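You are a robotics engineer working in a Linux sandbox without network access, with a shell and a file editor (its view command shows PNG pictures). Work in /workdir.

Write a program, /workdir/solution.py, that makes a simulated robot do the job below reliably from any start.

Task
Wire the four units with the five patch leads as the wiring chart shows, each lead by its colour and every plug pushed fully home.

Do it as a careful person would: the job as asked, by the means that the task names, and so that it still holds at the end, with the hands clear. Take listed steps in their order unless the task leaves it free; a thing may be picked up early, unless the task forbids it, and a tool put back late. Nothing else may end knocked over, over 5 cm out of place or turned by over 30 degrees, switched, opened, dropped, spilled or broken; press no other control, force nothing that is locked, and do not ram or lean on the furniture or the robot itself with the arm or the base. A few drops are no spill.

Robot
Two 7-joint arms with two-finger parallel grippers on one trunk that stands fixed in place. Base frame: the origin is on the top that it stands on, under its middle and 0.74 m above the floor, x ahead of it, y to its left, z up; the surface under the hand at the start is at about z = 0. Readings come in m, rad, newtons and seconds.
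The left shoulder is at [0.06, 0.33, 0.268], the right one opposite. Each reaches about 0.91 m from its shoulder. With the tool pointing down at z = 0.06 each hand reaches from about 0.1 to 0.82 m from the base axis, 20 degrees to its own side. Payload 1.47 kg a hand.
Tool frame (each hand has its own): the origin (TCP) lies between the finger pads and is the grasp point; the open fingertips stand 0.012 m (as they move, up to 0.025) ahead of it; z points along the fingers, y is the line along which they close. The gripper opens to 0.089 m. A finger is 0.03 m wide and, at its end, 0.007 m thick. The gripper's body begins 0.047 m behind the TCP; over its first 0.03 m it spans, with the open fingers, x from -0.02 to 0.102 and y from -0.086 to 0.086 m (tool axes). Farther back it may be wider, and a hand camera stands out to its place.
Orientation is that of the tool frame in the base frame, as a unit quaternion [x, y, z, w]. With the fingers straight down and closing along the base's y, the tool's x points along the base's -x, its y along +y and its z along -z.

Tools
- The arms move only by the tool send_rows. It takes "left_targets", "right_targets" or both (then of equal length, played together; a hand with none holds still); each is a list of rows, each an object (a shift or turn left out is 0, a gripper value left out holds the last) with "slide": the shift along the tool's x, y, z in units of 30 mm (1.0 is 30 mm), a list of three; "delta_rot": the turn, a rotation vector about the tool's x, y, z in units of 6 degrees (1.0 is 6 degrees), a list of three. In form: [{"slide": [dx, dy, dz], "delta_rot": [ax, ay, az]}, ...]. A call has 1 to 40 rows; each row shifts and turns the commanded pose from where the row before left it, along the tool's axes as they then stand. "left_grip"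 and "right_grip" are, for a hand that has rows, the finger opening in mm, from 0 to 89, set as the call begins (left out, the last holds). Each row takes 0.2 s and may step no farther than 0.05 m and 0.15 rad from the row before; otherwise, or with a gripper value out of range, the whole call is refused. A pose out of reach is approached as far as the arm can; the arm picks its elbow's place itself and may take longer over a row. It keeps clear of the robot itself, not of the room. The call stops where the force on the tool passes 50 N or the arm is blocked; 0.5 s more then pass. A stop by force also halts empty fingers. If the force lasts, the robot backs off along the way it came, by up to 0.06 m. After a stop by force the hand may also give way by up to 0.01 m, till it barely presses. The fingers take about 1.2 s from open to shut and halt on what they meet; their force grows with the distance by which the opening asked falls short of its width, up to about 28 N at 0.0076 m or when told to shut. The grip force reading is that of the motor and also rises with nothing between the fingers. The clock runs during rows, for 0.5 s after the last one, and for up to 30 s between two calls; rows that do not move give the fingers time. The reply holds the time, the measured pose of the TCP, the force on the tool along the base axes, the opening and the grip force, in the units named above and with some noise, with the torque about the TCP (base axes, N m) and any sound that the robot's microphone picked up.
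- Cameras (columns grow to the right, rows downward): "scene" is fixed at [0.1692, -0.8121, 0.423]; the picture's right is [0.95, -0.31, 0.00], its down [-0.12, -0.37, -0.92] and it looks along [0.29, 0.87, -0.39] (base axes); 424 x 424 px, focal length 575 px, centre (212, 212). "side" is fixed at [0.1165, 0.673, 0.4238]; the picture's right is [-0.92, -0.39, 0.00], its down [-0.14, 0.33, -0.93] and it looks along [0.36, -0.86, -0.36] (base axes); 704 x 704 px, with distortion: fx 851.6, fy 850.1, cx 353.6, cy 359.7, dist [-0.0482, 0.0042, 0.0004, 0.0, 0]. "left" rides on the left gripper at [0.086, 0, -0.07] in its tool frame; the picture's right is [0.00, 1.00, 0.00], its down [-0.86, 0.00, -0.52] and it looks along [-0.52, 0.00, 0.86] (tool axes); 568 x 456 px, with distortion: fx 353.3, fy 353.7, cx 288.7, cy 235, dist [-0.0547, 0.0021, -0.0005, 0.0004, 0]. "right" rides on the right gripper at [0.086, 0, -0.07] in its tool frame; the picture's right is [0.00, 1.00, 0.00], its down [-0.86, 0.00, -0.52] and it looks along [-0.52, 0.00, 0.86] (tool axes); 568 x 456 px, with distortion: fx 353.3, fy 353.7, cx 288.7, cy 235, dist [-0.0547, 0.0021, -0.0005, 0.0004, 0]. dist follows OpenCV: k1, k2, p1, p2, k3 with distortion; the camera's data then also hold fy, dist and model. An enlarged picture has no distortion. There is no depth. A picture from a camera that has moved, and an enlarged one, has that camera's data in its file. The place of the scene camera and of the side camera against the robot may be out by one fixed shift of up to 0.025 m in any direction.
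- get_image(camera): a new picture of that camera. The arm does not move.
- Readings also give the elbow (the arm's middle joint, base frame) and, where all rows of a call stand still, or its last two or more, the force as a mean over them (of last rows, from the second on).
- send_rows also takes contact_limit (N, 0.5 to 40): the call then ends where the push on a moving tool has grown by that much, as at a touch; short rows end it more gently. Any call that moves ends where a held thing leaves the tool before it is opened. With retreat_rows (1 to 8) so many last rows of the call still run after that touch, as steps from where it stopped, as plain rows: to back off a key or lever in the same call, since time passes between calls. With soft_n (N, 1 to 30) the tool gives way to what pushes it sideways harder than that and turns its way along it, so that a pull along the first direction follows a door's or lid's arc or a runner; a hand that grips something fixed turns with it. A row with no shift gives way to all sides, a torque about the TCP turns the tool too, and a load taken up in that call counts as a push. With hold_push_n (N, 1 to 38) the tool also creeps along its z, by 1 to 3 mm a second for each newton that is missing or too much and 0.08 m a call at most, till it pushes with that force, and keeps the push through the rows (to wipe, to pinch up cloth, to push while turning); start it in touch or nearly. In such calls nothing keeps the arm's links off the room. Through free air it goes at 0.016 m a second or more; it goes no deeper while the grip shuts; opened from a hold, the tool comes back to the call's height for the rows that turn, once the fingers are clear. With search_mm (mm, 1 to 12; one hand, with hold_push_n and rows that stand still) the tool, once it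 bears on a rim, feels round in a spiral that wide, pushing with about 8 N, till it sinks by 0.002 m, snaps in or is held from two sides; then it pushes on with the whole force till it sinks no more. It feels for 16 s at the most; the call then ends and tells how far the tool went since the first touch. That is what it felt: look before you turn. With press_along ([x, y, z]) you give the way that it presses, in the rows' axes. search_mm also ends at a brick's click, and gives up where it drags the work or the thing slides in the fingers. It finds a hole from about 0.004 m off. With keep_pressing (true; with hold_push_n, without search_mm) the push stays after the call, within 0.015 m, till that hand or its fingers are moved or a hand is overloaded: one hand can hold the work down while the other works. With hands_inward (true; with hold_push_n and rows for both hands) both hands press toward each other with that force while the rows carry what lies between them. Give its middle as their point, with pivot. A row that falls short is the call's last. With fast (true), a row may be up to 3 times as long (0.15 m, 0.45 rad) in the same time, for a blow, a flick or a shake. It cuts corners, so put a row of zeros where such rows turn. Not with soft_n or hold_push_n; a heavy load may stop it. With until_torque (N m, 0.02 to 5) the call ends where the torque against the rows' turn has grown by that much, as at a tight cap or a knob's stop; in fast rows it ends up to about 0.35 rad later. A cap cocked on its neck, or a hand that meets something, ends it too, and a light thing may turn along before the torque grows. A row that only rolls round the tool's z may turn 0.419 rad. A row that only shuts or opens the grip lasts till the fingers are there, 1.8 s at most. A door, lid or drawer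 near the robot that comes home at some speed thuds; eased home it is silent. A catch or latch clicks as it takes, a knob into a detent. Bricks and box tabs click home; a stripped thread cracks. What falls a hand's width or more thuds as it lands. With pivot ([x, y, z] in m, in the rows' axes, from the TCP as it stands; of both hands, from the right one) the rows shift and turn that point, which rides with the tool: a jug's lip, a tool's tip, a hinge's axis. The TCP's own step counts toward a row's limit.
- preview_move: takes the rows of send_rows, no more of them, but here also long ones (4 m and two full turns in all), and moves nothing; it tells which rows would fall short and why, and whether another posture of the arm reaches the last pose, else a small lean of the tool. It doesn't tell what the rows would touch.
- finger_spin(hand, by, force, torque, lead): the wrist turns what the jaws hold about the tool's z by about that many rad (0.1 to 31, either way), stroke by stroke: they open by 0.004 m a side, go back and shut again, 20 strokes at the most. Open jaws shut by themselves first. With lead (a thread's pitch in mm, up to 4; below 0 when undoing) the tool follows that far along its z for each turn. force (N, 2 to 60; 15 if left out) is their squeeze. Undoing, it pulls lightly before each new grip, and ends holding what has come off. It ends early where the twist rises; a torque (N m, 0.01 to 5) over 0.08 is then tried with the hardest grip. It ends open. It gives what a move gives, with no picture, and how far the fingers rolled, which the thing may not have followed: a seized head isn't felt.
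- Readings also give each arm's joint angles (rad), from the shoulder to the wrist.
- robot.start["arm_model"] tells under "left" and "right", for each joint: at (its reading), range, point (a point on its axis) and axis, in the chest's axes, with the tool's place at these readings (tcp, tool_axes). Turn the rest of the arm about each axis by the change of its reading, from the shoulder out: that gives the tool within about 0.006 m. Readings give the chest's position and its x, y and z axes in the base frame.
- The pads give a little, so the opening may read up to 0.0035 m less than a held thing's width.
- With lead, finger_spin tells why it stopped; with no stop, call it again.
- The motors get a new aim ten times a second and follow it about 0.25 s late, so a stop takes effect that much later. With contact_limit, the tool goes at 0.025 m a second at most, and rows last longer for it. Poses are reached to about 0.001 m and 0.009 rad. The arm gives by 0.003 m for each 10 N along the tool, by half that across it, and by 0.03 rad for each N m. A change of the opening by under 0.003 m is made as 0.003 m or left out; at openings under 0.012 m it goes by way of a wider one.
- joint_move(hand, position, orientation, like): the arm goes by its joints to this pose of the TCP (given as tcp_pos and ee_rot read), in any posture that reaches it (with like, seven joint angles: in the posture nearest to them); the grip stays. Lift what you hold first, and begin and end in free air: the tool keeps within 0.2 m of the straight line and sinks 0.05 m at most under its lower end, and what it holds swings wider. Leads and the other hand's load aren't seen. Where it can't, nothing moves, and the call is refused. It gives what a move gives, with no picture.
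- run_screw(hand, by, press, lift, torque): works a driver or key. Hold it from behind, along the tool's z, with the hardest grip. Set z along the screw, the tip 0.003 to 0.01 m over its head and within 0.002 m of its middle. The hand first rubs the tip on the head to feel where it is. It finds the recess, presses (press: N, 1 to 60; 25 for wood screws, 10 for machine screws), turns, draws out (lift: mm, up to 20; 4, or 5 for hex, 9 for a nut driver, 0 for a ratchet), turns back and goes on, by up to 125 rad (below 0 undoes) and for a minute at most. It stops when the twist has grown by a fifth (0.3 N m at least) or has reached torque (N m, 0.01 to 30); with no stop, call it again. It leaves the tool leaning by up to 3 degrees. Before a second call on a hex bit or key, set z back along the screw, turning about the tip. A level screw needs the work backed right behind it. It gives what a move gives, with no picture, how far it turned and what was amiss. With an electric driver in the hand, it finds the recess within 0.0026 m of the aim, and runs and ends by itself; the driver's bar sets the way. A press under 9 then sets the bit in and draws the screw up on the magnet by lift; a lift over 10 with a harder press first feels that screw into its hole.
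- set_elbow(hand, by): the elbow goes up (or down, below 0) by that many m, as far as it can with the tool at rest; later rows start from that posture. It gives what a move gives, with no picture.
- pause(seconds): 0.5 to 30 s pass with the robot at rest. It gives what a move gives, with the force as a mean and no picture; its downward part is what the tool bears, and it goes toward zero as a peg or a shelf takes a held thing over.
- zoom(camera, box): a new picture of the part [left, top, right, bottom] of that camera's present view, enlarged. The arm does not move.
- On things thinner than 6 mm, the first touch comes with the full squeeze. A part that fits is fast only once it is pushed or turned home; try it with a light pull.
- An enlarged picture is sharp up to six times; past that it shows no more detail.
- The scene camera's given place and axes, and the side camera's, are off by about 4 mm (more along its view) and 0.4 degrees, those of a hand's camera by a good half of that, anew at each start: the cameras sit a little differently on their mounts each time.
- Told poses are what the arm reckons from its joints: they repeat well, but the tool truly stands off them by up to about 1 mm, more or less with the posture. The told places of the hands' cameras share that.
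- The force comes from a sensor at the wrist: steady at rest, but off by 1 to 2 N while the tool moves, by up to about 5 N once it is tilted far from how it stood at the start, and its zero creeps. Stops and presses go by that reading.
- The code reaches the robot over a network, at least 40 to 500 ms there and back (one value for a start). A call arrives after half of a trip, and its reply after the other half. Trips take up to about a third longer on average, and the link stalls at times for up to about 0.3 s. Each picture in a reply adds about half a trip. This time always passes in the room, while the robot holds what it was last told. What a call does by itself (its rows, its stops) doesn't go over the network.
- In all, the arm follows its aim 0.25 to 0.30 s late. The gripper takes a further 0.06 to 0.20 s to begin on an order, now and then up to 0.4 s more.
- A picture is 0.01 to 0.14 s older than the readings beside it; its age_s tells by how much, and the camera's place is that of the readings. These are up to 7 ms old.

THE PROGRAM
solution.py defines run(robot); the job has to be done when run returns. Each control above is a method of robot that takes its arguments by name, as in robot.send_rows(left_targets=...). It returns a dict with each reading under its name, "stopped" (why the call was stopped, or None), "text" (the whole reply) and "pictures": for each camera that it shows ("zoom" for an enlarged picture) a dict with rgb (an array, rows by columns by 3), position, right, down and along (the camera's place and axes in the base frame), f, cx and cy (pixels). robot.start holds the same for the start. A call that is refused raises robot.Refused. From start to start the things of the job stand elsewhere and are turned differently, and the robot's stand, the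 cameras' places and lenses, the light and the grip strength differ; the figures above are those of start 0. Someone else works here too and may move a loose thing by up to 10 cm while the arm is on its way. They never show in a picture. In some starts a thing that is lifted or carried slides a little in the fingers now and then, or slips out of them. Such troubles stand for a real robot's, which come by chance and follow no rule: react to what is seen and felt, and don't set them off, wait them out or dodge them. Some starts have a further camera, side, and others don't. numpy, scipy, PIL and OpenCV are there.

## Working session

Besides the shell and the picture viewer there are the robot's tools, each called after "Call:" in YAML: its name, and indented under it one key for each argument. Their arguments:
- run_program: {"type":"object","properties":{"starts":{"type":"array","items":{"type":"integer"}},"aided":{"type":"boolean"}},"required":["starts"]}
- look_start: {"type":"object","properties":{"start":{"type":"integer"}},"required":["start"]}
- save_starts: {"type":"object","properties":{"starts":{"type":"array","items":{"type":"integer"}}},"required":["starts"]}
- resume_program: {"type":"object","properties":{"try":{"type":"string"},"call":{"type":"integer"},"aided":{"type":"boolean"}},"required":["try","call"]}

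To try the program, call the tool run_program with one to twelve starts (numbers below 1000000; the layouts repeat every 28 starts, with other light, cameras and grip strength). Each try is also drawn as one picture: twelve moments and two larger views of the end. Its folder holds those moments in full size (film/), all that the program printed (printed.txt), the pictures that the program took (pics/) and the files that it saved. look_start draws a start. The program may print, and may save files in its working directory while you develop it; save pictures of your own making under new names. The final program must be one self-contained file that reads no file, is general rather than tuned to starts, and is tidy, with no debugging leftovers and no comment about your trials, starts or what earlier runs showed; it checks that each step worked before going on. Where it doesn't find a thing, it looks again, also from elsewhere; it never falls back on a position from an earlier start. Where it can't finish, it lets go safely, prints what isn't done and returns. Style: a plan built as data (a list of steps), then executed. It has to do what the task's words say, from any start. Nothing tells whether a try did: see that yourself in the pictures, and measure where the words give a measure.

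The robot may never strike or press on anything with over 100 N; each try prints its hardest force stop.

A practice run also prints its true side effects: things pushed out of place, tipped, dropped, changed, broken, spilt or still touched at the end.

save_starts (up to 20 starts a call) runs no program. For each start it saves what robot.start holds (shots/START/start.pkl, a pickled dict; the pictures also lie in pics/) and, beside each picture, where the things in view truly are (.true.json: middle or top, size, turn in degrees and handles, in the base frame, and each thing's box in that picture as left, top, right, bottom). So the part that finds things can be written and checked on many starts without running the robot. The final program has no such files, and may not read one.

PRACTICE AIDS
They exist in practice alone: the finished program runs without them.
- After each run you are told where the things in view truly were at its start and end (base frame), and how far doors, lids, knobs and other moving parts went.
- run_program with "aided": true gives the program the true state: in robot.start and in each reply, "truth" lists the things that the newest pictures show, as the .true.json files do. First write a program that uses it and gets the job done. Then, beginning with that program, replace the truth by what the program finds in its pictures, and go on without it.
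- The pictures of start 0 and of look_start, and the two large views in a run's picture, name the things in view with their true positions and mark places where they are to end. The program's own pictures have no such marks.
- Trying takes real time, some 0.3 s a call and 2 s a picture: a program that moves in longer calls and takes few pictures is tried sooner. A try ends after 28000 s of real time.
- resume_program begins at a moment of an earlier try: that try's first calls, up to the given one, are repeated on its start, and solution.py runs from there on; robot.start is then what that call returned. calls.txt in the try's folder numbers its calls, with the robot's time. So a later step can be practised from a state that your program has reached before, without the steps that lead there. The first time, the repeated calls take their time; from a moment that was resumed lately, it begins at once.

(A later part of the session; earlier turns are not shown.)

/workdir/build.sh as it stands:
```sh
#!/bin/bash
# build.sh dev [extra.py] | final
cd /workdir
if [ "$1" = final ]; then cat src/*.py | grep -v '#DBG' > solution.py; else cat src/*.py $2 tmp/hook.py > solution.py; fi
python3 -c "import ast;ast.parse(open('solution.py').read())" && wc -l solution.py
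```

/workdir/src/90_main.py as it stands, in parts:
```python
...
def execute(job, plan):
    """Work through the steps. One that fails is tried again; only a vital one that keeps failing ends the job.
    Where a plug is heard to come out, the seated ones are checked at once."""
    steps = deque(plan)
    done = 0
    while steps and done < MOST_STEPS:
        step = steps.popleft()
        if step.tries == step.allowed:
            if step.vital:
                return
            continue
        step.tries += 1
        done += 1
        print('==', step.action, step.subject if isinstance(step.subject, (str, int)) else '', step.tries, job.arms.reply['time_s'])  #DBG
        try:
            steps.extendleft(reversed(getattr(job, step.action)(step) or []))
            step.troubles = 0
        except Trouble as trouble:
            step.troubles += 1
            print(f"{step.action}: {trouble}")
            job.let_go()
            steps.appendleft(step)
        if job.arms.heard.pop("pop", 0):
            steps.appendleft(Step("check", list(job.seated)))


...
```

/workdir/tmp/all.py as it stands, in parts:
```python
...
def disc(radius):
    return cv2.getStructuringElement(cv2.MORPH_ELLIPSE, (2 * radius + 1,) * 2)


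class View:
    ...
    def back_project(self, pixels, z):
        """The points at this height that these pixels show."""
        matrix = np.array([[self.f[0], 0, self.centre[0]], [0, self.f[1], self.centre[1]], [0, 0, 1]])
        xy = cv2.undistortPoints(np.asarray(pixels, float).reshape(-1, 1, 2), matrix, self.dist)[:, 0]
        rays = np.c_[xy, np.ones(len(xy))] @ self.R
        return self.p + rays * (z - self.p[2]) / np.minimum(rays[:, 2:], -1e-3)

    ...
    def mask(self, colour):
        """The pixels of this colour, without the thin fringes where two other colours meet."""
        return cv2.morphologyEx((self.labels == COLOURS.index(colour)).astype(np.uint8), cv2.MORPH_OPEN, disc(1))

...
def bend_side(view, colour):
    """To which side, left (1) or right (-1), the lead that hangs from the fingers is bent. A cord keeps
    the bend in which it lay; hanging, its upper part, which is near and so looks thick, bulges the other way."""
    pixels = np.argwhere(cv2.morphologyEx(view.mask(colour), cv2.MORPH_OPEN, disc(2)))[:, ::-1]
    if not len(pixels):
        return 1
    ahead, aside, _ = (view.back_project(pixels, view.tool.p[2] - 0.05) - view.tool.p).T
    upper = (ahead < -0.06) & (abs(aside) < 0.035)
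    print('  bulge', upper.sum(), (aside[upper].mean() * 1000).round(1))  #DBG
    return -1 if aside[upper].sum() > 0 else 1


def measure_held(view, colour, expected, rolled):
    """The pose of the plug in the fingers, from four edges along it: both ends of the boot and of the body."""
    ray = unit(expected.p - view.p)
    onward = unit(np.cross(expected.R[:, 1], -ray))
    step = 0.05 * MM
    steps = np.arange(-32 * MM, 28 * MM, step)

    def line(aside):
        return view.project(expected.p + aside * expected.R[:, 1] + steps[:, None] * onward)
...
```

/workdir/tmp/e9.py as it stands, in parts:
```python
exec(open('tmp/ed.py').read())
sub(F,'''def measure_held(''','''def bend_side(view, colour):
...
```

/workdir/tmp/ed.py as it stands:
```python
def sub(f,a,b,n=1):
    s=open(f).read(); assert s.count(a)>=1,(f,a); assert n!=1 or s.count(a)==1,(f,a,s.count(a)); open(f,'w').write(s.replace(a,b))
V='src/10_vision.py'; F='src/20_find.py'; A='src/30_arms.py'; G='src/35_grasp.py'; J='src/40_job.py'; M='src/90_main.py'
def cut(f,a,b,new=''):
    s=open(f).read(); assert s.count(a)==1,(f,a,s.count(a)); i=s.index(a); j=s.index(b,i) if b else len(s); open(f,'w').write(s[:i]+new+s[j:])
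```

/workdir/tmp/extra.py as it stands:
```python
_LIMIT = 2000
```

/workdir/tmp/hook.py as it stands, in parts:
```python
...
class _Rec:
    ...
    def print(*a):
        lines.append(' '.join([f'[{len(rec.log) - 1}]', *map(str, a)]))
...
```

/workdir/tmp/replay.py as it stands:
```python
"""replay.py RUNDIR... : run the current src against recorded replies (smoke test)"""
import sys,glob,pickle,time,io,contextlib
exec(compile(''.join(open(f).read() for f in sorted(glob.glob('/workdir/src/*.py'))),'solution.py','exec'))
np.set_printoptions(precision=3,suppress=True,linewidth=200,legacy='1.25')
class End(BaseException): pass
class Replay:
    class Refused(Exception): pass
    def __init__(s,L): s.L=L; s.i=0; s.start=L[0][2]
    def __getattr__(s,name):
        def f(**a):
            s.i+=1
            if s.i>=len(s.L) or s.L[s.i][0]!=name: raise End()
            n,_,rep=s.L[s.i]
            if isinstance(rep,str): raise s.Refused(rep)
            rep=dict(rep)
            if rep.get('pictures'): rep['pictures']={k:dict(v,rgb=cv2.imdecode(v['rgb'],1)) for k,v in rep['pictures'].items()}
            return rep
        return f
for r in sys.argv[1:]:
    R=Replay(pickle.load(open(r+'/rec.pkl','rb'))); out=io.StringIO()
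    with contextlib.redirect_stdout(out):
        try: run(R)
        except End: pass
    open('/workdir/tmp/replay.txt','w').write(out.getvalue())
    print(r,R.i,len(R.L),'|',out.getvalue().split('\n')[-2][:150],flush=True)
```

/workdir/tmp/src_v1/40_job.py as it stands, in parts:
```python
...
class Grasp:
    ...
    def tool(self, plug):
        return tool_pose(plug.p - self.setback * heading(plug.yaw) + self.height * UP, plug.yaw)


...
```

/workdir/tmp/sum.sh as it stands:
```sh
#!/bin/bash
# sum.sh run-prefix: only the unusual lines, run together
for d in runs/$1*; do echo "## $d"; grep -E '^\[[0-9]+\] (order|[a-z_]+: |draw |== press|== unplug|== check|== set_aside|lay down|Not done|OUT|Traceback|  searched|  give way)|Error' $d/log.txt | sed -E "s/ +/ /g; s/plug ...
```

```bash
cd /workdir && cat > tmp/e10.py <<'EOF'
exec(open('tmp/ed.py').read())
cut(F,'''    pixels = np.argwhere(cv2.morphologyEx(view.mask(colour), cv2.MORPH_OPEN, disc(2)))''','def measure_held(','''    pixels = np.argwhere(cv2.morphologyEx(view.mask(colour), cv2.MORPH_OPEN, disc(3)))[:, ::-1]
    if not len(pixels):
        return 1
    points = view.back_project(pixels, view.tool.p[2] - 0.05) - view.tool.p
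    points = points[abs(points[:, 1]) < 0.035]
    rearmost = points[points[:, 0].argsort()[:len(points) // 20]]
    print('  bulge', len(rearmost), (rearmost.mean(0) * 1000).round(1))  #DBG
    return -1 if rearmost[:, 1].sum() > 0 else 1


''')
sub(M,'''        except Trouble as trouble:''','''        except (Trouble, ValueError, cv2.error) as trouble:
            if not isinstance(trouble, Trouble): print(_tb.format_exc())  #DBG''')
EOF
python3 tmp/e10.py; ./build.sh dev tmp/extra.py && python3 tmp/replay.py runs/028_start85 | tail -3
```

```text
1621 solution.py
Traceback (most recent call last):
  File "/workdir/tmp/replay.py", line 22, in <module>
    try: run(R)
         ~~~^^^
  File "solution.py", line 1577, in run
    execute(job, make_plan())
    ~~~~~~~^^^^^^^^^^^^^^^^^^
  File "solution.py", line 1563, in execute
    steps.extendleft(reversed(getattr(job, step.action)(step) or []))
                              ~~~~~~~~~~~~~~~~~~~~~~~~~^^^^^^
  File "solution.py", line 1478, in plug_in
    socket = self.empty(colour)[0] if self.filled(colour) else self.draw_free(colour)
                                                               ~~~~~~~~~~~~~~^^^^^^^^
  File "solution.py", line 1282, in draw_free
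    view = self.look()
  File "solution.py", line 1036, in look
    view = self.arms.look()
  File "solution.py", line 791, in look
    view = View(self.picture(), self.pose.p, self.mounts[self.hand])
                ~~~~~~~~~~~~^^
  File "solution.py", line 773, in picture
    return self.call("get_image", camera=self.hand)["pictures"][self.hand]
           ~~~~~~~~~~~~~~~~~~~~~~~~~~~~~~~~~~~~~~~~~~~~~~~~~~~~^^^^^^^^^^^
KeyError: 'right'
```

Call:
run_program:
  starts: [140,141,142,143,144,149,150,151,160,161,162,166]

```text
start 140: the program ran to its end; ended at 910 s after 328 calls; force stops 0; side effects: none; picture: runs/029_start140/film.png
truly, at the start (base frame, m): orange patch lead middle [0.298, 0.093, 0.003]; orange patch plug middle [0.419, 0.118, 0.007], turned -104.0 degrees; orange patch plug middle [0.403, 0.054, 0.007], turned -104.0 degrees; green patch lead middle [0.254, -0.092, 0.003]; green patch plug middle [0.368, -0.124, 0.007], turned -122.0 degrees; green patch plug middle [0.333, -0.18, 0.007], turned -122.0 degrees; yellow patch lead middle [0.238, 0.158, 0.003]; yellow patch plug middle [0.349, 0.201, 0.007], turned -85.0 degrees; yellow patch plug middle [0.355, 0.135, 0.007], turned -85.0 degrees; blue patch lead middle [0.27, -0.319, 0.003]; blue patch plug middle [0.374, -0.262, 0.007], turned -77.0 degrees; blue patch plug middle [0.389, -0.326, 0.007], turned -77.0 degrees; red patch lead middle [0.318, -0.121, 0.009]; red patch plug middle [0.409, -0.046, 0.007], turned -67.0 degrees; red patch plug middle [0.434, -0.107, 0.007], turned -67.0 degrees; wiring chart middle [0.647, -0.05, 0.148], turned -90.0 degrees
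truly, at the end (base frame, m): orange patch lead middle [0.341, 0.13, 0.016]; orange patch plug middle [0.45, 0.178, 0.036], turned -90.0 degrees; orange patch plug middle [0.45, 0.108, 0.036], turned -90.0 degrees; green patch lead middle [0.341, 0.014, 0.015]; green patch plug middle [0.45, 0.064, 0.036], turned -90.0 degrees; green patch plug middle [0.45, -0.044, 0.036], turned -90.0 degrees; yellow patch lead middle [0.351, -0.088, 0.018]; yellow patch plug middle [0.45, 0.02, 0.036], turned -90.0 degrees; yellow patch plug middle [0.451, -0.196, 0.036], turned -90.0 degrees; blue patch lead middle [0.343, -0.166, 0.018]; blue patch plug middle [0.45, -0.088, 0.036], turned -90.0 degrees; blue patch plug middle [0.451, -0.24, 0.036], turned -90.0 degrees; red patch lead middle [0.343, -0.209, 0.018]; red patch plug middle [0.451, -0.132, 0.036], turned -90.0 degrees; red patch plug middle [0.451, -0.284, 0.036], turned -90.0 degrees; brass thumb nut middle [0.297, 0.379, 0.009], turned -90.0 degrees
[326] == retire  1 901.6
[328] real 1136 cpu 35 pictures 93

start 141: the program ran to its end; ended at 779 s after 324 calls; force stops 0; side effects: none; picture: runs/029_start141/film.png
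truly, at the start (base frame, m): orange patch lead middle [0.303, 0.066, 0.003]; orange patch plug middle [0.414, 0.109, 0.007], turned -85.0 degrees; orange patch plug middle [0.42, 0.044, 0.007], turned -84.0 degrees; green patch lead middle [0.306, -0.158, 0.004]; green patch plug middle [0.419, -0.122, 0.007], turned -89.0 degrees; green patch plug middle [0.42, -0.188, 0.007], turned -89.0 degrees; yellow patch lead middle [0.389, 0.222, 0.005]; yellow patch plug middle [0.476, 0.288, 0.007], turned -57.0 degrees; yellow patch plug middle [0.512, 0.233, 0.007], turned -57.0 degrees; blue patch lead middle [0.211, -0.178, 0.003]; blue patch plug middle [0.329, -0.165, 0.007], turned -100.0 degrees; blue patch plug middle [0.318, -0.23, 0.007], turned -100.0 degrees; red patch lead middle [0.226, 0.055, 0.004]; red patch plug middle [0.35, 0.048, 0.007], turned -105.0 degrees; red patch plug middle [0.319, -0.007, 0.007], turned -104.0 degrees; small parts carton middle [0.575, 0.258, 0.045], turned -88.0 degrees
truly, at the end (base frame, m): orange patch lead middle [0.339, 0.147, 0.016]; orange patch plug middle [0.45, 0.178, 0.036], turned -90.0 degrees; orange patch plug middle [0.45, 0.108, 0.036], turned -90.0 degrees; green patch lead middle [0.34, 0.008, 0.016]; green patch plug middle [0.45, 0.064, 0.036], turned -90.0 degrees; green patch plug middle [0.45, -0.044, 0.036], turned -90.0 degrees; yellow patch lead middle [0.352, -0.076, 0.022]; yellow patch plug middle [0.45, 0.02, 0.036], turned -90.0 degrees; yellow patch plug middle [0.451, -0.196, 0.036], turned -90.0 degrees; blue patch lead middle [0.343, -0.165, 0.016]; blue patch plug middle [0.45, -0.088, 0.036], turned -90.0 degrees; blue patch plug middle [0.451, -0.24, 0.036], turned -90.0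 degrees; red patch lead middle [0.343, -0.206, 0.017]; red patch plug middle [0.451, -0.132, 0.036], turned -90.0 degrees; red patch plug middle [0.451, -0.284, 0.036], turned -90.0 degrees; brass thumb nut middle [0.297, 0.379, 0.009], turned -90.0 degrees
[322] == retire  1 770.4
[324] real 1103 cpu 27 pictures 86

start 142: the program ran to its end; ended at 755 s after 314 calls; force stops 0; side effects: none; picture: runs/029_start142/film.png
truly, at the start (base frame, m): orange patch lead middle [0.27, 0.086, 0.003]; orange patch plug middle [0.388, 0.104, 0.007], turned -97.0 degrees; orange patch plug middle [0.379, 0.038, 0.007], turned -97.0 degrees; green patch lead middle [0.257, -0.233, 0.003]; green patch plug middle [0.347, -0.154, 0.007], turned -66.0 degrees; green patch plug middle [0.374, -0.214, 0.007], turned -67.0 degrees; yellow patch lead middle [0.376, 0.305, 0.003]; yellow patch plug middle [0.498, 0.302, 0.007], turned -113.0 degrees; yellow patch plug middle [0.472, 0.242, 0.007], turned -113.0 degrees; blue patch lead middle [0.292, -0.288, 0.005]; blue patch plug middle [0.41, -0.293, 0.007], turned -108.0 degrees; blue patch plug middle [0.391, -0.356, 0.007], turned -108.0 degrees; red patch lead middle [0.319, -0.164, 0.004]; red patch plug middle [0.419, -0.099, 0.007], turned -73.0 degrees; red patch plug middle [0.437, -0.162, 0.007], turned -73.0 degrees; small parts carton middle [0.575, 0.258, 0.045], turned -88.0 degrees
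truly, at the end (base frame, m): orange patch lead middle [0.339, 0.147, 0.016]; orange patch plug middle [0.45, 0.178, 0.036], turned -90.0 degrees; orange patch plug middle [0.45, 0.108, 0.036], turned -90.0 degrees; green patch lead middle [0.34, 0.006, 0.016]; green patch plug middle [0.45, 0.064, 0.036], turned -90.0 degrees; green patch plug middle [0.45, -0.044, 0.036], turned -90.0 degrees; yellow patch lead middle [0.351, -0.093, 0.017]; yellow patch plug middle [0.45, 0.02, 0.036], turned -90.0 degrees; yellow patch plug middle [0.451, -0.196, 0.036], turned -90.0 degrees; blue patch lead middle [0.343, -0.166, 0.018]; blue patch plug middle [0.451, -0.088, 0.036], turned -90.0 degrees; blue patch plug middle [0.451, -0.24, 0.036], turned -90.0 degrees; red patch lead middle [0.343, -0.207, 0.016]; red patch plug middle [0.451, -0.132, 0.036], turned -90.0 degrees; red patch plug middle [0.451, -0.284, 0.036], turned -90.0 degrees; brass thumb nut middle [0.297, 0.379, 0.009], turned -90.0 degrees
[312] == retire  1 748.2
[314] real 1073 cpu 27 pictures 86

start 143: the program ran to its end; ended at 901 s after 345 calls; force stops 0; side effects: none; picture: runs/029_start143/film.png
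truly, at the start (base frame, m): orange patch lead middle [0.269, 0.114, 0.004]; orange patch plug middle [0.387, 0.089, 0.007], turned -117.0 degrees; orange patch plug middle [0.354, 0.032, 0.007], turned -118.0 degrees; green patch lead middle [0.241, -0.146, 0.008]; green patch plug middle [0.343, -0.17, 0.008], turned -120.0 degrees; green patch plug middle [0.353, -0.19, 0.007], turned -100.0 degrees; yellow patch lead middle [0.26, 0.167, 0.004]; yellow patch plug middle [0.373, 0.205, 0.007], turned -89.0 degrees; yellow patch plug middle [0.374, 0.138, 0.007], turned -88.0 degrees; blue patch lead middle [0.145, -0.189, 0.004]; blue patch plug middle [0.255, -0.133, 0.007], turned -78.0 degrees; blue patch plug middle [0.262, -0.224, 0.007], turned -92.0 degrees; red patch lead middle [0.246, -0.083, 0.003]; red patch plug middle [0.345, -0.018, 0.007], turned -72.0 degrees; red patch plug middle [0.365, -0.08, 0.007], turned -74.0 degrees; small parts carton middle [0.575, 0.258, 0.045], turned -88.0 degrees
truly, at the end (base frame, m): orange patch lead middle [0.352, 0.12, 0.016]; orange patch plug middle [0.45, 0.108, 0.036], turned -90.0 degrees; orange patch plug middle [0.45, 0.178, 0.036], turned -90.0 degrees; green patch lead middle [0.341, 0.014, 0.015]; green patch plug middle [0.45, 0.064, 0.036], turned -90.0 degrees; green patch plug middle [0.451, -0.044, 0.036], turned -90.0 degrees; yellow patch lead middle [0.369, -0.089, 0.025]; yellow patch plug middle [0.45, 0.02, 0.036], turned 90.0 degrees; yellow patch plug middle [0.451, -0.196, 0.036], turned 90.0 degrees; blue patch lead middle [0.343, -0.165, 0.02]; blue patch plug middle [0.451, -0.088, 0.036], turned -90.0 degrees; blue patch plug middle [0.451, -0.24, 0.036], turned -91.0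 degrees; red patch lead middle [0.342, -0.208, 0.02]; red patch plug middle [0.451, -0.132, 0.036], turned -90.0 degrees; red patch plug middle [0.451, -0.284, 0.036], turned -90.0 degrees; brass thumb nut middle [0.297, 0.379, 0.009], turned -90.0 degrees
[343] == retire  1 892.3
[345] real 1216 cpu 35 pictures 98

start 144: the program ran to its end; ended at 772 s after 327 calls; force stops 0; side effects: none; picture: runs/029_start144/film.png
truly, at the start (base frame, m): orange patch lead middle [0.292, 0.082, 0.003]; orange patch plug middle [0.41, 0.083, 0.007], turned -106.0 degrees; orange patch plug middle [0.392, 0.019, 0.007], turned -106.0 degrees; green patch lead middle [0.234, -0.195, 0.003]; green patch plug middle [0.341, -0.145, 0.007], turned -81.0 degrees; green patch plug middle [0.351, -0.21, 0.007], turned -81.0 degrees; yellow patch lead middle [0.261, 0.23, 0.003]; yellow patch plug middle [0.374, 0.193, 0.007], turned -124.0 degrees; yellow patch plug middle [0.337, 0.138, 0.007], turned -124.0 degrees; blue patch lead middle [0.288, -0.345, 0.003]; blue patch plug middle [0.378, -0.267, 0.007], turned -65.0 degrees; blue patch plug middle [0.406, -0.327, 0.007], turned -65.0 degrees; red patch lead middle [0.32, -0.07, 0.003]; red patch plug middle [0.435, -0.038, 0.007], turned -90.0 degrees; red patch plug middle [0.434, -0.104, 0.007], turned -90.0 degrees; small parts carton middle [0.575, 0.258, 0.045], turned -88.0 degrees
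truly, at the end (base frame, m): orange patch lead middle [0.339, 0.141, 0.017]; orange patch plug middle [0.45, 0.178, 0.036], turned -90.0 degrees; orange patch plug middle [0.45, 0.108, 0.036], turned -90.0 degrees; green patch lead middle [0.341, 0.008, 0.015]; green patch plug middle [0.45, 0.064, 0.036], turned -90.0 degrees; green patch plug middle [0.45, -0.044, 0.036], turned -90.0 degrees; yellow patch lead middle [0.371, -0.087, 0.021]; yellow patch plug middle [0.451, -0.196, 0.036], turned -90.0 degrees; yellow patch plug middle [0.45, 0.02, 0.036], turned -90.0 degrees; blue patch lead middle [0.343, -0.169, 0.018]; blue patch plug middle [0.45, -0.088, 0.036], turned 141.0 degrees; blue patch plug middle [0.451, -0.24, 0.036], turned -90.0 degrees; red patch lead middle [0.343, -0.207, 0.015]; red patch plug middle [0.451, -0.132, 0.036], turned -90.0 degrees; red patch plug middle [0.451, -0.284, 0.036], turned -90.0 degrees; brass thumb nut middle [0.297, 0.379, 0.009], turned -90.0 degrees
[325] == retire  1 764.7
[327] real 1040 cpu 30 pictures 88

start 149: the program ran to its end; ended at 728 s after 323 calls; force stops 0; side effects: none; picture: runs/029_start149/film.png
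truly, at the start (base frame, m): orange patch lead middle [0.285, 0.024, 0.003]; orange patch plug middle [0.368, 0.108, 0.007], turned -61.0 degrees; orange patch plug middle [0.401, 0.051, 0.007], turned -61.0 degrees; green patch lead middle [0.174, -0.08, 0.003]; green patch plug middle [0.285, -0.039, 0.007], turned -86.0 degrees; green patch plug middle [0.29, -0.105, 0.007], turned -86.0 degrees; yellow patch lead middle [0.273, 0.185, 0.003]; yellow patch plug middle [0.385, 0.225, 0.007], turned -86.0 degrees; yellow patch plug middle [0.389, 0.159, 0.007], turned -86.0 degrees; blue patch lead middle [0.222, -0.292, 0.003]; blue patch plug middle [0.33, -0.242, 0.007], turned -81.0 degrees; blue patch plug middle [0.34, -0.308, 0.007], turned -81.0 degrees; red patch lead middle [0.257, -0.115, 0.004]; red patch plug middle [0.356, -0.048, 0.007], turned -72.0 degrees; red patch plug middle [0.376, -0.111, 0.007], turned -73.0 degrees; wiring chart middle [0.64, -0.038, 0.148], turned -90.0 degrees
truly, at the end (base frame, m): orange patch lead middle [0.339, 0.145, 0.016]; orange patch plug middle [0.45, 0.178, 0.036], turned -90.0 degrees; orange patch plug middle [0.45, 0.108, 0.036], turned -90.0 degrees; green patch lead middle [0.341, 0.011, 0.014]; green patch plug middle [0.45, 0.064, 0.036], turned -90.0 degrees; green patch plug middle [0.451, -0.044, 0.036], turned -90.0 degrees; yellow patch lead middle [0.35, -0.09, 0.019]; yellow patch plug middle [0.45, 0.02, 0.036], turned -90.0 degrees; yellow patch plug middle [0.451, -0.196, 0.036], turned -90.0 degrees; blue patch lead middle [0.343, -0.166, 0.016]; blue patch plug middle [0.451, -0.088, 0.036], turned -90.0 degrees; blue patch plug middle [0.451, -0.24, 0.036], turned -90.0 degrees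; red patch lead middle [0.343, -0.209, 0.018]; red patch plug middle [0.45, -0.132, 0.036], turned -90.0 degrees; red patch plug middle [0.451, -0.284, 0.036], turned -90.0 degrees; brass thumb nut middle [0.297, 0.379, 0.009], turned -90.0 degrees
[321] == retire  1 720.4
[323] real 1036 cpu 31 pictures 92

start 150: the program ran to its end; ended at 776 s after 307 calls; force stops 0; side effects: none; picture: runs/029_start150/film.png
truly, at the start (base frame, m): orange patch lead middle [0.308, 0.107, 0.006]; orange patch plug middle [0.429, 0.108, 0.007], turned -113.0 degrees; orange patch plug middle [0.403, 0.047, 0.007], turned -112.0 degrees; green patch lead middle [0.225, -0.166, 0.003]; green patch plug middle [0.343, -0.153, 0.007], turned -100.0 degrees; green patch plug middle [0.332, -0.218, 0.007], turned -100.0 degrees; yellow patch lead middle [0.221, 0.052, 0.004]; yellow patch plug middle [0.307, 0.135, 0.007], turned -63.0 degrees; yellow patch plug middle [0.338, 0.076, 0.007], turned -63.0 degrees; blue patch lead middle [0.322, -0.269, 0.003]; blue patch plug middle [0.412, -0.187, 0.007], turned -69.0 degrees; blue patch plug middle [0.435, -0.249, 0.007], turned -69.0 degrees; red patch lead middle [0.254, 0.009, 0.004]; red patch plug middle [0.37, -0.019, 0.007], turned -118.0 degrees; red patch plug middle [0.338, -0.076, 0.007], turned -121.0 degrees; small parts carton middle [0.575, 0.258, 0.045], turned -88.0 degrees
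truly, at the end (base frame, m): orange patch lead middle [0.342, 0.133, 0.018]; orange patch plug middle [0.45, 0.178, 0.036], turned -90.0 degrees; orange patch plug middle [0.45, 0.108, 0.036], turned -90.0 degrees; green patch lead middle [0.341, 0.01, 0.014]; green patch plug middle [0.45, 0.064, 0.036], turned -90.0 degrees; green patch plug middle [0.45, -0.044, 0.036], turned -90.0 degrees; yellow patch lead middle [0.351, -0.088, 0.018]; yellow patch plug middle [0.45, 0.02, 0.036], turned -90.0 degrees; yellow patch plug middle [0.451, -0.196, 0.036], turned -90.0 degrees; blue patch lead middle [0.343, -0.169, 0.017]; blue patch plug middle [0.451, -0.088, 0.036], turned -90.0 degrees; blue patch plug middle [0.451, -0.24, 0.036], turned -90.0 degrees; red patch lead middle [0.343, -0.206, 0.016]; red patch plug middle [0.451, -0.132, 0.036], turned -90.0 degrees; red patch plug middle [0.451, -0.284, 0.036], turned -90.0 degrees; white bleeder resistor middle [0.402, 0.368, 0.02], turned -90.0 degrees
[305] == retire  1 768.8
[307] real 1060 cpu 30 pictures 86

start 151: the program ran to its end; ended at 817 s after 314 calls; force stops 0; side effects: none; picture: runs/029_start151/film.png
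truly, at the start (base frame, m): orange patch lead middle [0.278, 0.049, 0.003]; orange patch plug middle [0.387, 0.096, 0.007], turned -83.0 degrees; orange patch plug middle [0.395, 0.031, 0.007], turned -83.0 degrees; green patch lead middle [0.312, -0.219, 0.003]; green patch plug middle [0.402, -0.142, 0.007], turned -65.0 degrees; green patch plug middle [0.429, -0.202, 0.007], turned -65.0 degrees; yellow patch lead middle [0.306, 0.214, 0.003]; yellow patch plug middle [0.403, 0.283, 0.007], turned -71.0 degrees; yellow patch plug middle [0.425, 0.22, 0.007], turned -71.0 degrees; blue patch lead middle [0.207, -0.18, 0.004]; blue patch plug middle [0.325, -0.162, 0.007], turned -97.0 degrees; blue patch plug middle [0.315, -0.228, 0.007], turned -97.0 degrees; red patch lead middle [0.235, -0.071, 0.003]; red patch plug middle [0.327, 0.004, 0.007], turned -67.0 degrees; red patch plug middle [0.353, -0.056, 0.007], turned -67.0 degrees; wiring chart middle [0.644, -0.042, 0.148], turned -89.0 degrees
truly, at the end (base frame, m): orange patch lead middle [0.339, 0.148, 0.017]; orange patch plug middle [0.45, 0.178, 0.036], turned -90.0 degrees; orange patch plug middle [0.45, 0.108, 0.036], turned -90.0 degrees; green patch lead middle [0.341, 0.008, 0.015]; green patch plug middle [0.45, 0.064, 0.036], turned -90.0 degrees; green patch plug middle [0.45, -0.044, 0.036], turned -90.0 degrees; yellow patch lead middle [0.351, -0.087, 0.019]; yellow patch plug middle [0.45, 0.02, 0.036], turned -90.0 degrees; yellow patch plug middle [0.451, -0.196, 0.036], turned -90.0 degrees; blue patch lead middle [0.343, -0.163, 0.017]; blue patch plug middle [0.45, -0.088, 0.036], turned -90.0 degrees; blue patch plug middle [0.45, -0.24, 0.036], turned -93.0 degrees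; red patch lead middle [0.343, -0.208, 0.016]; red patch plug middle [0.45, -0.132, 0.036], turned -90.0 degrees; red patch plug middle [0.451, -0.284, 0.036], turned -90.0 degrees; brass thumb nut middle [0.297, 0.379, 0.009], turned -90.0 degrees
[312] == retire  1 808.6
[314] real 1070 cpu 30 pictures 90

start 160: the program ran to its end; ended at 873 s after 359 calls; force stops 0; side effects: none; picture: runs/029_start160/film.png
truly, at the start (base frame, m): orange patch lead middle [0.281, 0.079, 0.003]; orange patch plug middle [0.399, 0.087, 0.007], turned -103.0 degrees; orange patch plug middle [0.385, 0.022, 0.007], turned -103.0 degrees; green patch lead middle [0.197, -0.155, 0.003]; green patch plug middle [0.317, -0.134, 0.007], turned -93.0 degrees; green patch plug middle [0.304, -0.192, 0.007], turned -86.0 degrees; yellow patch lead middle [0.243, 0.183, 0.003]; yellow patch plug middle [0.358, 0.213, 0.007], turned -92.0 degrees; yellow patch plug middle [0.356, 0.147, 0.007], turned -92.0 degrees; blue patch lead middle [0.275, -0.246, 0.004]; blue patch plug middle [0.388, -0.272, 0.007], turned -119.0 degrees; blue patch plug middle [0.36, -0.331, 0.007], turned -118.0 degrees; red patch lead middle [0.327, -0.022, 0.003]; red patch plug middle [0.438, -0.064, 0.007], turned -127.0 degrees; red patch plug middle [0.399, -0.117, 0.007], turned -127.0 degrees; wiring chart middle [0.644, -0.071, 0.148], turned -91.0 degrees
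truly, at the end (base frame, m): orange patch lead middle [0.339, 0.146, 0.016]; orange patch plug middle [0.45, 0.178, 0.036], turned -90.0 degrees; orange patch plug middle [0.45, 0.108, 0.036], turned -90.0 degrees; green patch lead middle [0.341, 0.008, 0.014]; green patch plug middle [0.45, 0.064, 0.036], turned -90.0 degrees; green patch plug middle [0.45, -0.044, 0.036], turned -90.0 degrees; yellow patch lead middle [0.351, -0.092, 0.018]; yellow patch plug middle [0.45, 0.02, 0.036], turned -90.0 degrees; yellow patch plug middle [0.451, -0.196, 0.036], turned -90.0 degrees; blue patch lead middle [0.344, -0.154, 0.017]; blue patch plug middle [0.45, -0.088, 0.036], turned -90.0 degrees; blue patch plug middle [0.45, -0.24, 0.036], turned -90.0 degrees; red patch lead middle [0.343, -0.209, 0.015]; red patch plug middle [0.451, -0.132, 0.036], turned -90.0 degrees; red patch plug middle [0.451, -0.284, 0.036], turned -90.0 degrees; brass thumb nut middle [0.297, 0.379, 0.009], turned -90.0 degrees
[357] == retire  1 865.7
[359] real 1187 cpu 31 pictures 95

start 161: the program ran to its end; ended at 923 s after 333 calls; force stops 0; side effects: none; picture: runs/029_start161/film.png
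truly, at the start (base frame, m): orange patch lead middle [0.313, 0.074, 0.003]; orange patch plug middle [0.429, 0.1, 0.007], turned -94.0 degrees; orange patch plug middle [0.425, 0.034, 0.007], turned -94.0 degrees; green patch lead middle [0.205, -0.128, 0.004]; green patch plug middle [0.299, -0.056, 0.007], turned -69.0 degrees; green patch plug middle [0.324, -0.118, 0.007], turned -69.0 degrees; yellow patch lead middle [0.271, 0.208, 0.003]; yellow patch plug middle [0.377, 0.263, 0.007], turned -79.0 degrees; yellow patch plug middle [0.39, 0.199, 0.007], turned -79.0 degrees; blue patch lead middle [0.319, -0.255, 0.003]; blue patch plug middle [0.43, -0.214, 0.007], turned -86.0 degrees; blue patch plug middle [0.435, -0.28, 0.007], turned -86.0 degrees; red patch lead middle [0.281, -0.07, 0.003]; red patch plug middle [0.396, -0.039, 0.007], turned -91.0 degrees; red patch plug middle [0.394, -0.105, 0.007], turned -91.0 degrees; wiring chart middle [0.647, -0.046, 0.148], turned -90.0 degrees
truly, at the end (base frame, m): orange patch lead middle [0.339, 0.145, 0.017]; orange patch plug middle [0.45, 0.178, 0.036], turned -90.0 degrees; orange patch plug middle [0.45, 0.108, 0.036], turned -90.0 degrees; green patch lead middle [0.34, 0.015, 0.016]; green patch plug middle [0.45, 0.064, 0.036], turned -90.0 degrees; green patch plug middle [0.45, -0.044, 0.036], turned -90.0 degrees; yellow patch lead middle [0.35, -0.086, 0.02]; yellow patch plug middle [0.45, 0.02, 0.036], turned -90.0 degrees; yellow patch plug middle [0.451, -0.196, 0.036], turned -90.0 degrees; blue patch lead middle [0.343, -0.163, 0.017]; blue patch plug middle [0.451, -0.088, 0.036], turned -90.0 degrees; blue patch plug middle [0.451, -0.24, 0.036], turned -90.0 degrees;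 red patch lead middle [0.343, -0.207, 0.015]; red patch plug middle [0.45, -0.132, 0.036], turned -90.0 degrees; red patch plug middle [0.451, -0.284, 0.036], turned -90.0 degrees; brass thumb nut middle [0.297, 0.379, 0.009], turned -90.0 degrees
[331] == retire  1 914.0
[333] real 1164 cpu 30 pictures 93

start 162: the program ran to its end; ended at 780 s after 331 calls; force stops 0; side effects: none; picture: runs/029_start162/film.png
truly, at the start (base frame, m): orange patch lead middle [0.294, 0.051, 0.003]; orange patch plug middle [0.408, 0.096, 0.007], turned -83.0 degrees; orange patch plug middle [0.408, 0.03, 0.007], turned -85.0 degrees; green patch lead middle [0.243, -0.12, 0.004]; green patch plug middle [0.362, -0.129, 0.007], turned -110.0 degrees; green patch plug middle [0.339, -0.191, 0.007], turned -112.0 degrees; yellow patch lead middle [0.217, 0.107, 0.003]; yellow patch plug middle [0.302, 0.189, 0.007], turned -62.0 degrees; yellow patch plug middle [0.333, 0.131, 0.007], turned -62.0 degrees; blue patch lead middle [0.266, -0.204, 0.003]; blue patch plug middle [0.378, -0.244, 0.007], turned -126.0 degrees; blue patch plug middle [0.34, -0.298, 0.007], turned -126.0 degrees; red patch lead middle [0.266, -0.048, 0.004]; red patch plug middle [0.37, -0.014, 0.007], turned -91.0 degrees; red patch plug middle [0.389, -0.075, 0.007], turned -93.0 degrees; wiring chart middle [0.647, -0.05, 0.148], turned -90.0 degrees
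truly, at the end (base frame, m): orange patch lead middle [0.34, 0.141, 0.017]; orange patch plug middle [0.45, 0.178, 0.036], turned -90.0 degrees; orange patch plug middle [0.45, 0.108, 0.036], turned -90.0 degrees; green patch lead middle [0.34, 0.015, 0.016]; green patch plug middle [0.45, 0.064, 0.036], turned -90.0 degrees; green patch plug middle [0.45, -0.044, 0.036], turned -90.0 degrees; yellow patch lead middle [0.35, -0.087, 0.019]; yellow patch plug middle [0.45, 0.02, 0.036], turned -90.0 degrees; yellow patch plug middle [0.45, -0.196, 0.036], turned -90.0 degrees; blue patch lead middle [0.343, -0.161, 0.019]; blue patch plug middle [0.45, -0.088, 0.036], turned -90.0 degrees; blue patch plug middle [0.45, -0.24, 0.036], turned -90.0 degrees; red patch lead middle [0.343, -0.207, 0.015]; red patch plug middle [0.45, -0.132, 0.036], turned -90.0 degrees; red patch plug middle [0.45, -0.284, 0.036], turned -90.0 degrees; brass thumb nut middle [0.297, 0.379, 0.009], turned -90.0 degrees
[329] == retire  1 773.0
[331] real 1108 cpu 33 pictures 91

start 166: the program ran to its end; ended at 1004 s after 424 calls; force stops 0; side effects: none; picture: runs/029_start166/film.png
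truly, at the start (base frame, m): orange patch lead middle [0.299, 0.049, 0.003]; orange patch plug middle [0.405, 0.089, 0.007], turned -77.0 degrees; orange patch plug middle [0.419, 0.025, 0.007], turned -78.0 degrees; green patch lead middle [0.261, -0.121, 0.003]; green patch plug middle [0.38, -0.118, 0.007], turned -104.0 degrees; green patch plug middle [0.362, -0.182, 0.007], turned -105.0 degrees; yellow patch lead middle [0.319, 0.167, 0.003]; yellow patch plug middle [0.411, 0.242, 0.007], turned -67.0 degrees; yellow patch plug middle [0.437, 0.182, 0.007], turned -67.0 degrees; blue patch lead middle [0.265, -0.259, 0.003]; blue patch plug middle [0.379, -0.225, 0.007], turned -90.0 degrees; blue patch plug middle [0.379, -0.291, 0.007], turned -90.0 degrees; red patch lead middle [0.25, -0.051, 0.004]; red patch plug middle [0.344, 0.01, 0.007], turned -71.0 degrees; red patch plug middle [0.363, -0.016, 0.007], turned -61.0 degrees; small parts carton middle [0.575, 0.258, 0.045], turned -88.0 degrees
truly, at the end (base frame, m): orange patch lead middle [0.342, 0.162, 0.016]; orange patch plug middle [0.45, 0.178, 0.036], turned -90.0 degrees; orange patch plug middle [0.45, 0.108, 0.036], turned -90.0 degrees; green patch lead middle [0.34, 0.011, 0.015]; green patch plug middle [0.45, 0.064, 0.036], turned -90.0 degrees; green patch plug middle [0.451, -0.044, 0.036], turned -90.0 degrees; yellow patch lead middle [0.352, -0.091, 0.023]; yellow patch plug middle [0.45, 0.02, 0.036], turned -90.0 degrees; yellow patch plug middle [0.45, -0.196, 0.036], turned -102.0 degrees; blue patch lead middle [0.343, -0.163, 0.016]; blue patch plug middle [0.451, -0.088, 0.036], turned -90.0 degrees; blue patch plug middle [0.451, -0.24, 0.036], turned -90.0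 degrees; red patch lead middle [0.342, -0.207, 0.018]; red patch plug middle [0.45, -0.132, 0.036], turned -90.0 degrees; red patch plug middle [0.451, -0.284, 0.036], turned -90.0 degrees; brass thumb nut middle [0.297, 0.379, 0.009], turned -90.0 degrees
[422] == retire  1 997.6
[424] real 1329 cpu 44 pictures 121
```

```bash
cd /workdir && cp -r src tmp/src_v8 && tmp/sum.sh 029 110 | sed 's/crossed.*\];/;/' ; cat > tmp/t61.py <<'EOF'
import re,glob,sys,numpy as np
rows=[]
for d in sorted(glob.glob(f'runs/{sys.argv[1]}*')):
    T=open(d+'/log.txt').read().split('\n')
    for i,l in enumerate(T):
        m=re.search(r'landing (\S+) \[(.*?)\] (\S+) clutter (\S+)',l)
        if m:
            s=float(m[1]); sp=np.array(m[2].split(),float)
            t=next((x for x in T[i:] if ' take ' in x),None); k=T.index(t)
            g=T[k+1]
            n=re.search(r'take (\w+) \[(.*?)\] (\S+) pitch (\S+)',t); p=np.array(n[2].split(),float)
            rows.append((d[-3:],n[1][0],s,sp[:2],(p-sp)[:2]*[1,s],float(n[3])*s,p[2],float(n[4]),float(m[3]),float(m[4]),g.split()[-1]))
for r in rows:
    if np.hypot(*r[4])>35 or r[6]>8 or abs(r[7])>4 or float(r[10])>0.05 or r[8]>0.5: print(r[0],r[1],r[2],r[3],r[4].round(),*r[5:])
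o=np.array([r[4] for r in rows]); y=np.array([r[5] for r in rows])
print(len(rows),np.median(o,0),o.std(0),np.percentile(y,[0,10,50,90,100]))
EOF
python3 tmp/t61.py 029
```

```text
## runs/029_start140
[39] order green red yellow orange blue 1.4 over ['rg', 'yo'] ; [47] fingers do not get to green plug: stopped in row 16 (left hand): force on tool changed by as much as was ; [239] searched 10.9; [304] == check 1 863.0; 
## runs/029_start141
[39] order blue red orange green yellow 1.3 over ['ro', 'gb'] ; [81] searched 10.6; [186] searched 9.8; [240] searched 9.8; [301] == check 1 749.3; 
## runs/029_start142
[39] order red orange green yellow blue 1.0 over ['rg', 'bg'] ; [287] == check 1 709.1; 
## runs/029_start143
[39] order orange blue red green yellow 2.9 over ['oy', 'yo', 'gr', 'br', 'bg'] ; [322] == check 1 868.1; 
## runs/029_start144
[39] order red orange green yellow blue 2.0 over [] ; [298] == check 1 720.3; 
## runs/029_start149
[39] order orange blue red green yellow 0.8 over ['rg'] ; [300] == check 1 699.0; 
## runs/029_start150
[39] order red green blue yellow orange 2.0 over ['ry', 'oy', 'yr', 'yo', 'gb'] ; [284] == check 1 744.2; 
## runs/029_start151
[39] order orange blue red green yellow 1.1 over ['bg'] ; [291] == check 1 782.0; 
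## runs/029_start160
[39] order orange green red yellow blue 1.7 over ['gb', 'bg'] ; [284] blue plug does not go home; [336] == check 1 843.4; 
## runs/029_start161
[40] order orange green red blue yellow 0.6 over ['gr'] ; [111] green plug has shifted too far in fingers; [310] == check 1 885.5; 
## runs/029_start162
[39] order red green yellow orange blue 2.2 over ['rg', 'yo', 'gb'] ; [227] fingers do not get to orange plug: stopped in row 15 (left hand): force on tool changed by as much as wa; [306] == check 1 739.4; 
## runs/029_start166
[39] order orange green blue red yellow 1.1 over ['rg'] ; [198] fingers do not get to red plug: stopped in row 16 (right hand): force on tool changed by as much as was ; [208] fingers do not get to red plug: stopped in row 4 (right hand): force on tool changed by as much as was a; [218] fingers do not get to red plug: stopped in row 4 (right hand): force on tool changed by as much as was a; [241] searched 10.6; [284] plug slipped out of fingers; [335] searched 10.5; [348] yellow plug does not go home; [368] searched 10.5; [400] == check 1 970.1; 
140 g 1.0 [190.  46.] [27.  9.] 74.0 5.3 -7.0 0.43 0.15 0.06
140 o -1.0 [240.  86.] [30. 28.] 82.0 5.9 -1.0 0.21 0.0 0.37
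141 r 1.0 [331. -43.] [ 11. -10.] 58.0 5.5 5.0 0.15 0.0 0.00
142 r -1.0 [ 310. -314.] [10. -9.] 54.0 6.9 -4.0 0.16 0.02 0.20
143 o 1.0 [300. 227.] [  3. -29.] 109.0 7.5 -1.0 0.15 0.0 0.20
143 b 1.0 [340.  47.] [-115.  -51.] 5.0 6.7 2.0 0.47 0.01 0.00
143 b 1.0 [280.  17.] [ 24. -35.] 80.0 8.8 0.0 0.48 0.0 0.77
144 b 1.0 [290. -34.] [4. 4.] 59.0 8.3 2.0 0.18 0.01 0.03
150 r 1.0 [340. -85.] [11. -4.] 50.0 8.2 -8.0 0.12 0.0 0.00
150 g 1.0 [180.  85.] [ 9. -2.] 78.0 6.8 -8.0 0.5 0.01 0.02
151 b -1.0 [ 341. -243.] [1. 4.] 52.0 9.0 -12.0 0.11 0.0 0.03
151 r 1.0 [332. -43.] [10. -9.] 62.0 5.9 1.0 0.15 0.0 0.20
160 b -1.0 [ 342. -335.] [18. -4.] 56.0 8.0 -11.0 0.14 0.0 0.00
161 g -1.0 [320. -14.] [ 12. -71.] 21.0 6.2 -2.0 0.42 0.19 0.00
161 g -1.0 [280. -24.] [ 2. -5.] 55.0 7.9 -8.0 0.41 0.22 0.03
162 r 1.0 [340. -54.] [10. -8.] 56.0 5.5 -1.0 0.13 0.0 0.20
162 o -1.0 [340.  86.] [4. 9.] 45.0 9.6 6.0 0.15 0.04 0.12
166 o -1.0 [339.  75.] [ 9. -5.] 46.0 6.4 -0.0 0.11 0.0 0.20
166 g -1.0 [250. -26.] [20. 13.] 75.0 5.4 -1.0 0.69 0.49 0.20
166 y -1.0 [241. -76.] [  6. -28.] 68.0 9.9 -14.0 0.24 0.0 0.00
166 y 1.0 [271. -75.] [ 31. -18.] 106.0 10.0 -1.0 0.23 0.02 0.20
64 [10.05 -2.8 ] [17.38268911 14.6267784 ] [  5.  43.  52.  80. 110.]
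```

```bash
cd /workdir && p(){ awk -v a=$2 -v b=$3 '{n=substr($1,2,length($1)-2)+0} n>=a&&n<=b' runs/029_start$1/log.txt | grep -v " loose " | cut -c1-135; echo; }; p 140 44 56; p 160 270 300; p 161 100 112; p 162 224 240; p 166 190 232; p 166 275 350
```

```text
[46] take green [ 365.1 -123.6    6.9] -32 pitch -0 again [-0.2  0.  -0. ] 0.92
[46]   grasp [6.0, 22.0, 1.5] entry [0, 0] barred notbare 0.20
[47] plug_in: the fingers do not get to the green plug: stopped in row 16 (left hand): the force on the tool changed by as much as was 
[48] == plug_in green 2 101.1
[54] take green [ 330.1 -179.5    6.6] -32 pitch 2 again [ 0.7  0.  -0. ] 0.98
[54]   grasp [6.0, 22.0, 1.5] entry [34, 0] barred notbare 0.70
[56]   shut 13.9 [ 0.  -0.2  0.3]

[270]   pushed 31 left -3.7 [-0.7  0.  -0.2] None stopped in row 15 
[274]   leant 11 left -3.7 [-11.7  -1.    2. ] None
[278]   leant 1 left -3.6 [-2.7 -1.4  0.5] None
[284] plug_in: the blue plug does not go home
[285] == plug_in blue 2 709.9
[291] take blue [ 269.4 -145.3    5.8] 8 pitch 2 again [ 0.5  0.1 -0. ] 1.00
[291]   grasp [6.0, 22.0, 1.5] entry [0, 0]  0.00
[293]   shut 14.0 [0.3 0.2 0. ]
[296]   bulge 185 [-79.2   4.8 -50. ]
[296]   landing -1.0 [ 342. -335.    7.] 0.14 clutter 0.00
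[300] aim [-6.6  0.  20.1] pitch -1.2 ring [-0.4  0.7  0. ] 0.38

[101]   bulge 156 [-78.3   1.1 -50. ]
[101]   landing -1.0 [320. -14.   7.] 0.42 clutter 0.19
[105] aim [-4.9  0.  20.4] pitch -6.8 ring [-0.3  0.1  0. ] 0.29
[111] plug_in: the green plug has shifted too far in the fingers
[112] == plug_in green 2 305.2

[226] take orange [344.   76.9   9.6] -45 pitch 6 again [-0.1  0.1  0.1] 1.00
[226]   grasp [10.0, 17.5, 1.5] entry [0, 0]  notbare 0.12
[227] plug_in: the fingers do not get to the orange plug: stopped in row 15 (left hand): the force on the tool changed by as much as wa
[228] == plug_in orange 3 558.1
[234] take orange [345.2  77.1   9.6] -44 pitch 5 again [ 0.6 -0.   0. ] 0.98
[234]   grasp [6.0, 22.0, 5.0] entry [0, 0] sweep notbare 0.33
[238]   shut 14.0 [0.2 0.1 0. ]

[191]   socket 8 [-1.  -0.7 -0.1] [1.0, 1.0, 0.64]
[191] == plug_in blue 3 434.2
[191] == plug_in red 1 434.2
[197] take red [341.6   9.3   5.9] 14 pitch 1 again [ 0.4  0.3 -0. ] 1.00
[197]   grasp [6.0, 22.0, 5.0] entry [0, 0] barred 0.23
[198] plug_in: the fingers do not get to the red plug: stopped in row 16 (right hand): the force on the tool changed by as much as was 
[199] == plug_in red 2 454.0
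[205] take red [357.4 -17.1   5.7] 20 pitch 1 again [ 0.2  0.4 -0. ] 1.00
[205]   grasp [6.0, 22.0, 5.0] entry [0, 0] sweepbarred notbare 0.53
[208] plug_in: the fingers do not get to the red plug: stopped in row 4 (right hand): the force on the tool changed by as much as was a
[209] == plug_in red 3 476.0
[215] take red [357.3 -17.    5.7] 21 pitch 0 again [ 0.4  0.6 -0. ] 1.00
[215]   grasp [6.0, 22.0, 5.0] entry [0, 12] sweepbarred 0.57
[218] plug_in: the fingers do not get to the red plug: stopped in row 4 (right hand): the force on the tool changed by as much as was a
[219] == plug_in red 4 498.6
[223] == plug_in red 5 502.9
[229] take red [341.8   9.8   5.7] 14 pitch 1 again [ 0.3  0.2 -0. ] 1.00
[229]   grasp [6.0, 22.0, 5.0] entry [0, 0] barred 0.23
[231]   shut 14.1 [ 0.  -0.1  0. ]

[281] take yellow [407.5 241.3   5.5] 23 pitch 1 again [0.2 0.3 0. ] 1.00
[281]   grasp [6.0, 22.0, 1.5] entry [0, 0]  0.00
[283]   shut 14.1 [0.1 0.  0.2]
[284] plug_in: the plug slipped out of the fingers
[285] == plug_in yellow 2 657.1
[309] take yellow [433.3 180.5   5.3] 23 pitch 1 again [0.8 0.  0. ] 0.47
[309]   grasp [68.0, 17.5, 1.5] entry [0, 0]  notbare cord -2 1.04
[311]   shut 3.2 [-0.1 -0.3  0.1]
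[317] == plug_in yellow 3 714.5
[323] take yellow [393.5 266.8   7.1] 41 pitch 1 again [0.2 0.4 0. ] 0.68
[323]   grasp [6.0, 22.0, 1.5] entry [0, 0]  0.00
[325]   shut 18.1 [-0.3  0.   0. ]
[328]   bulge 160 [-71.2   6.  -50. ]
[328]   landing -1.0 [241. -76.   7.] 0.24 clutter 0.00
[332] aim [-7.4  0.  17.5] pitch -6.7 ring [-1.4 -1.2  0. ] 0.06
[334]   entered 2.9 [-11.   -1.1   0.2] [-4.2  0.7  1.3] 
[335]   searched 10.5 [-3.4 -1.3 -2.4] [-0.5 -0.2  0.4] stopped in row 3 (left hand): it sank and bears again, or is held from two side
[336]   pushed 21 left 3.0 [-0.2  0.2 -0.3] None stopped in row 9 (
[337]   pushed 26 left -1.4 [ 0.4 -0.5 -2.2] None stopped in row 13 
[340]   leant 11 left -1.4 [-9.   0.7  0.5] None
[342]   leant 1 left -1.4 [-2.3 -1.2 -2.3] None
[348] plug_in: the yellow plug does not go home
[349] == plug_in yellow 4 834.9
```

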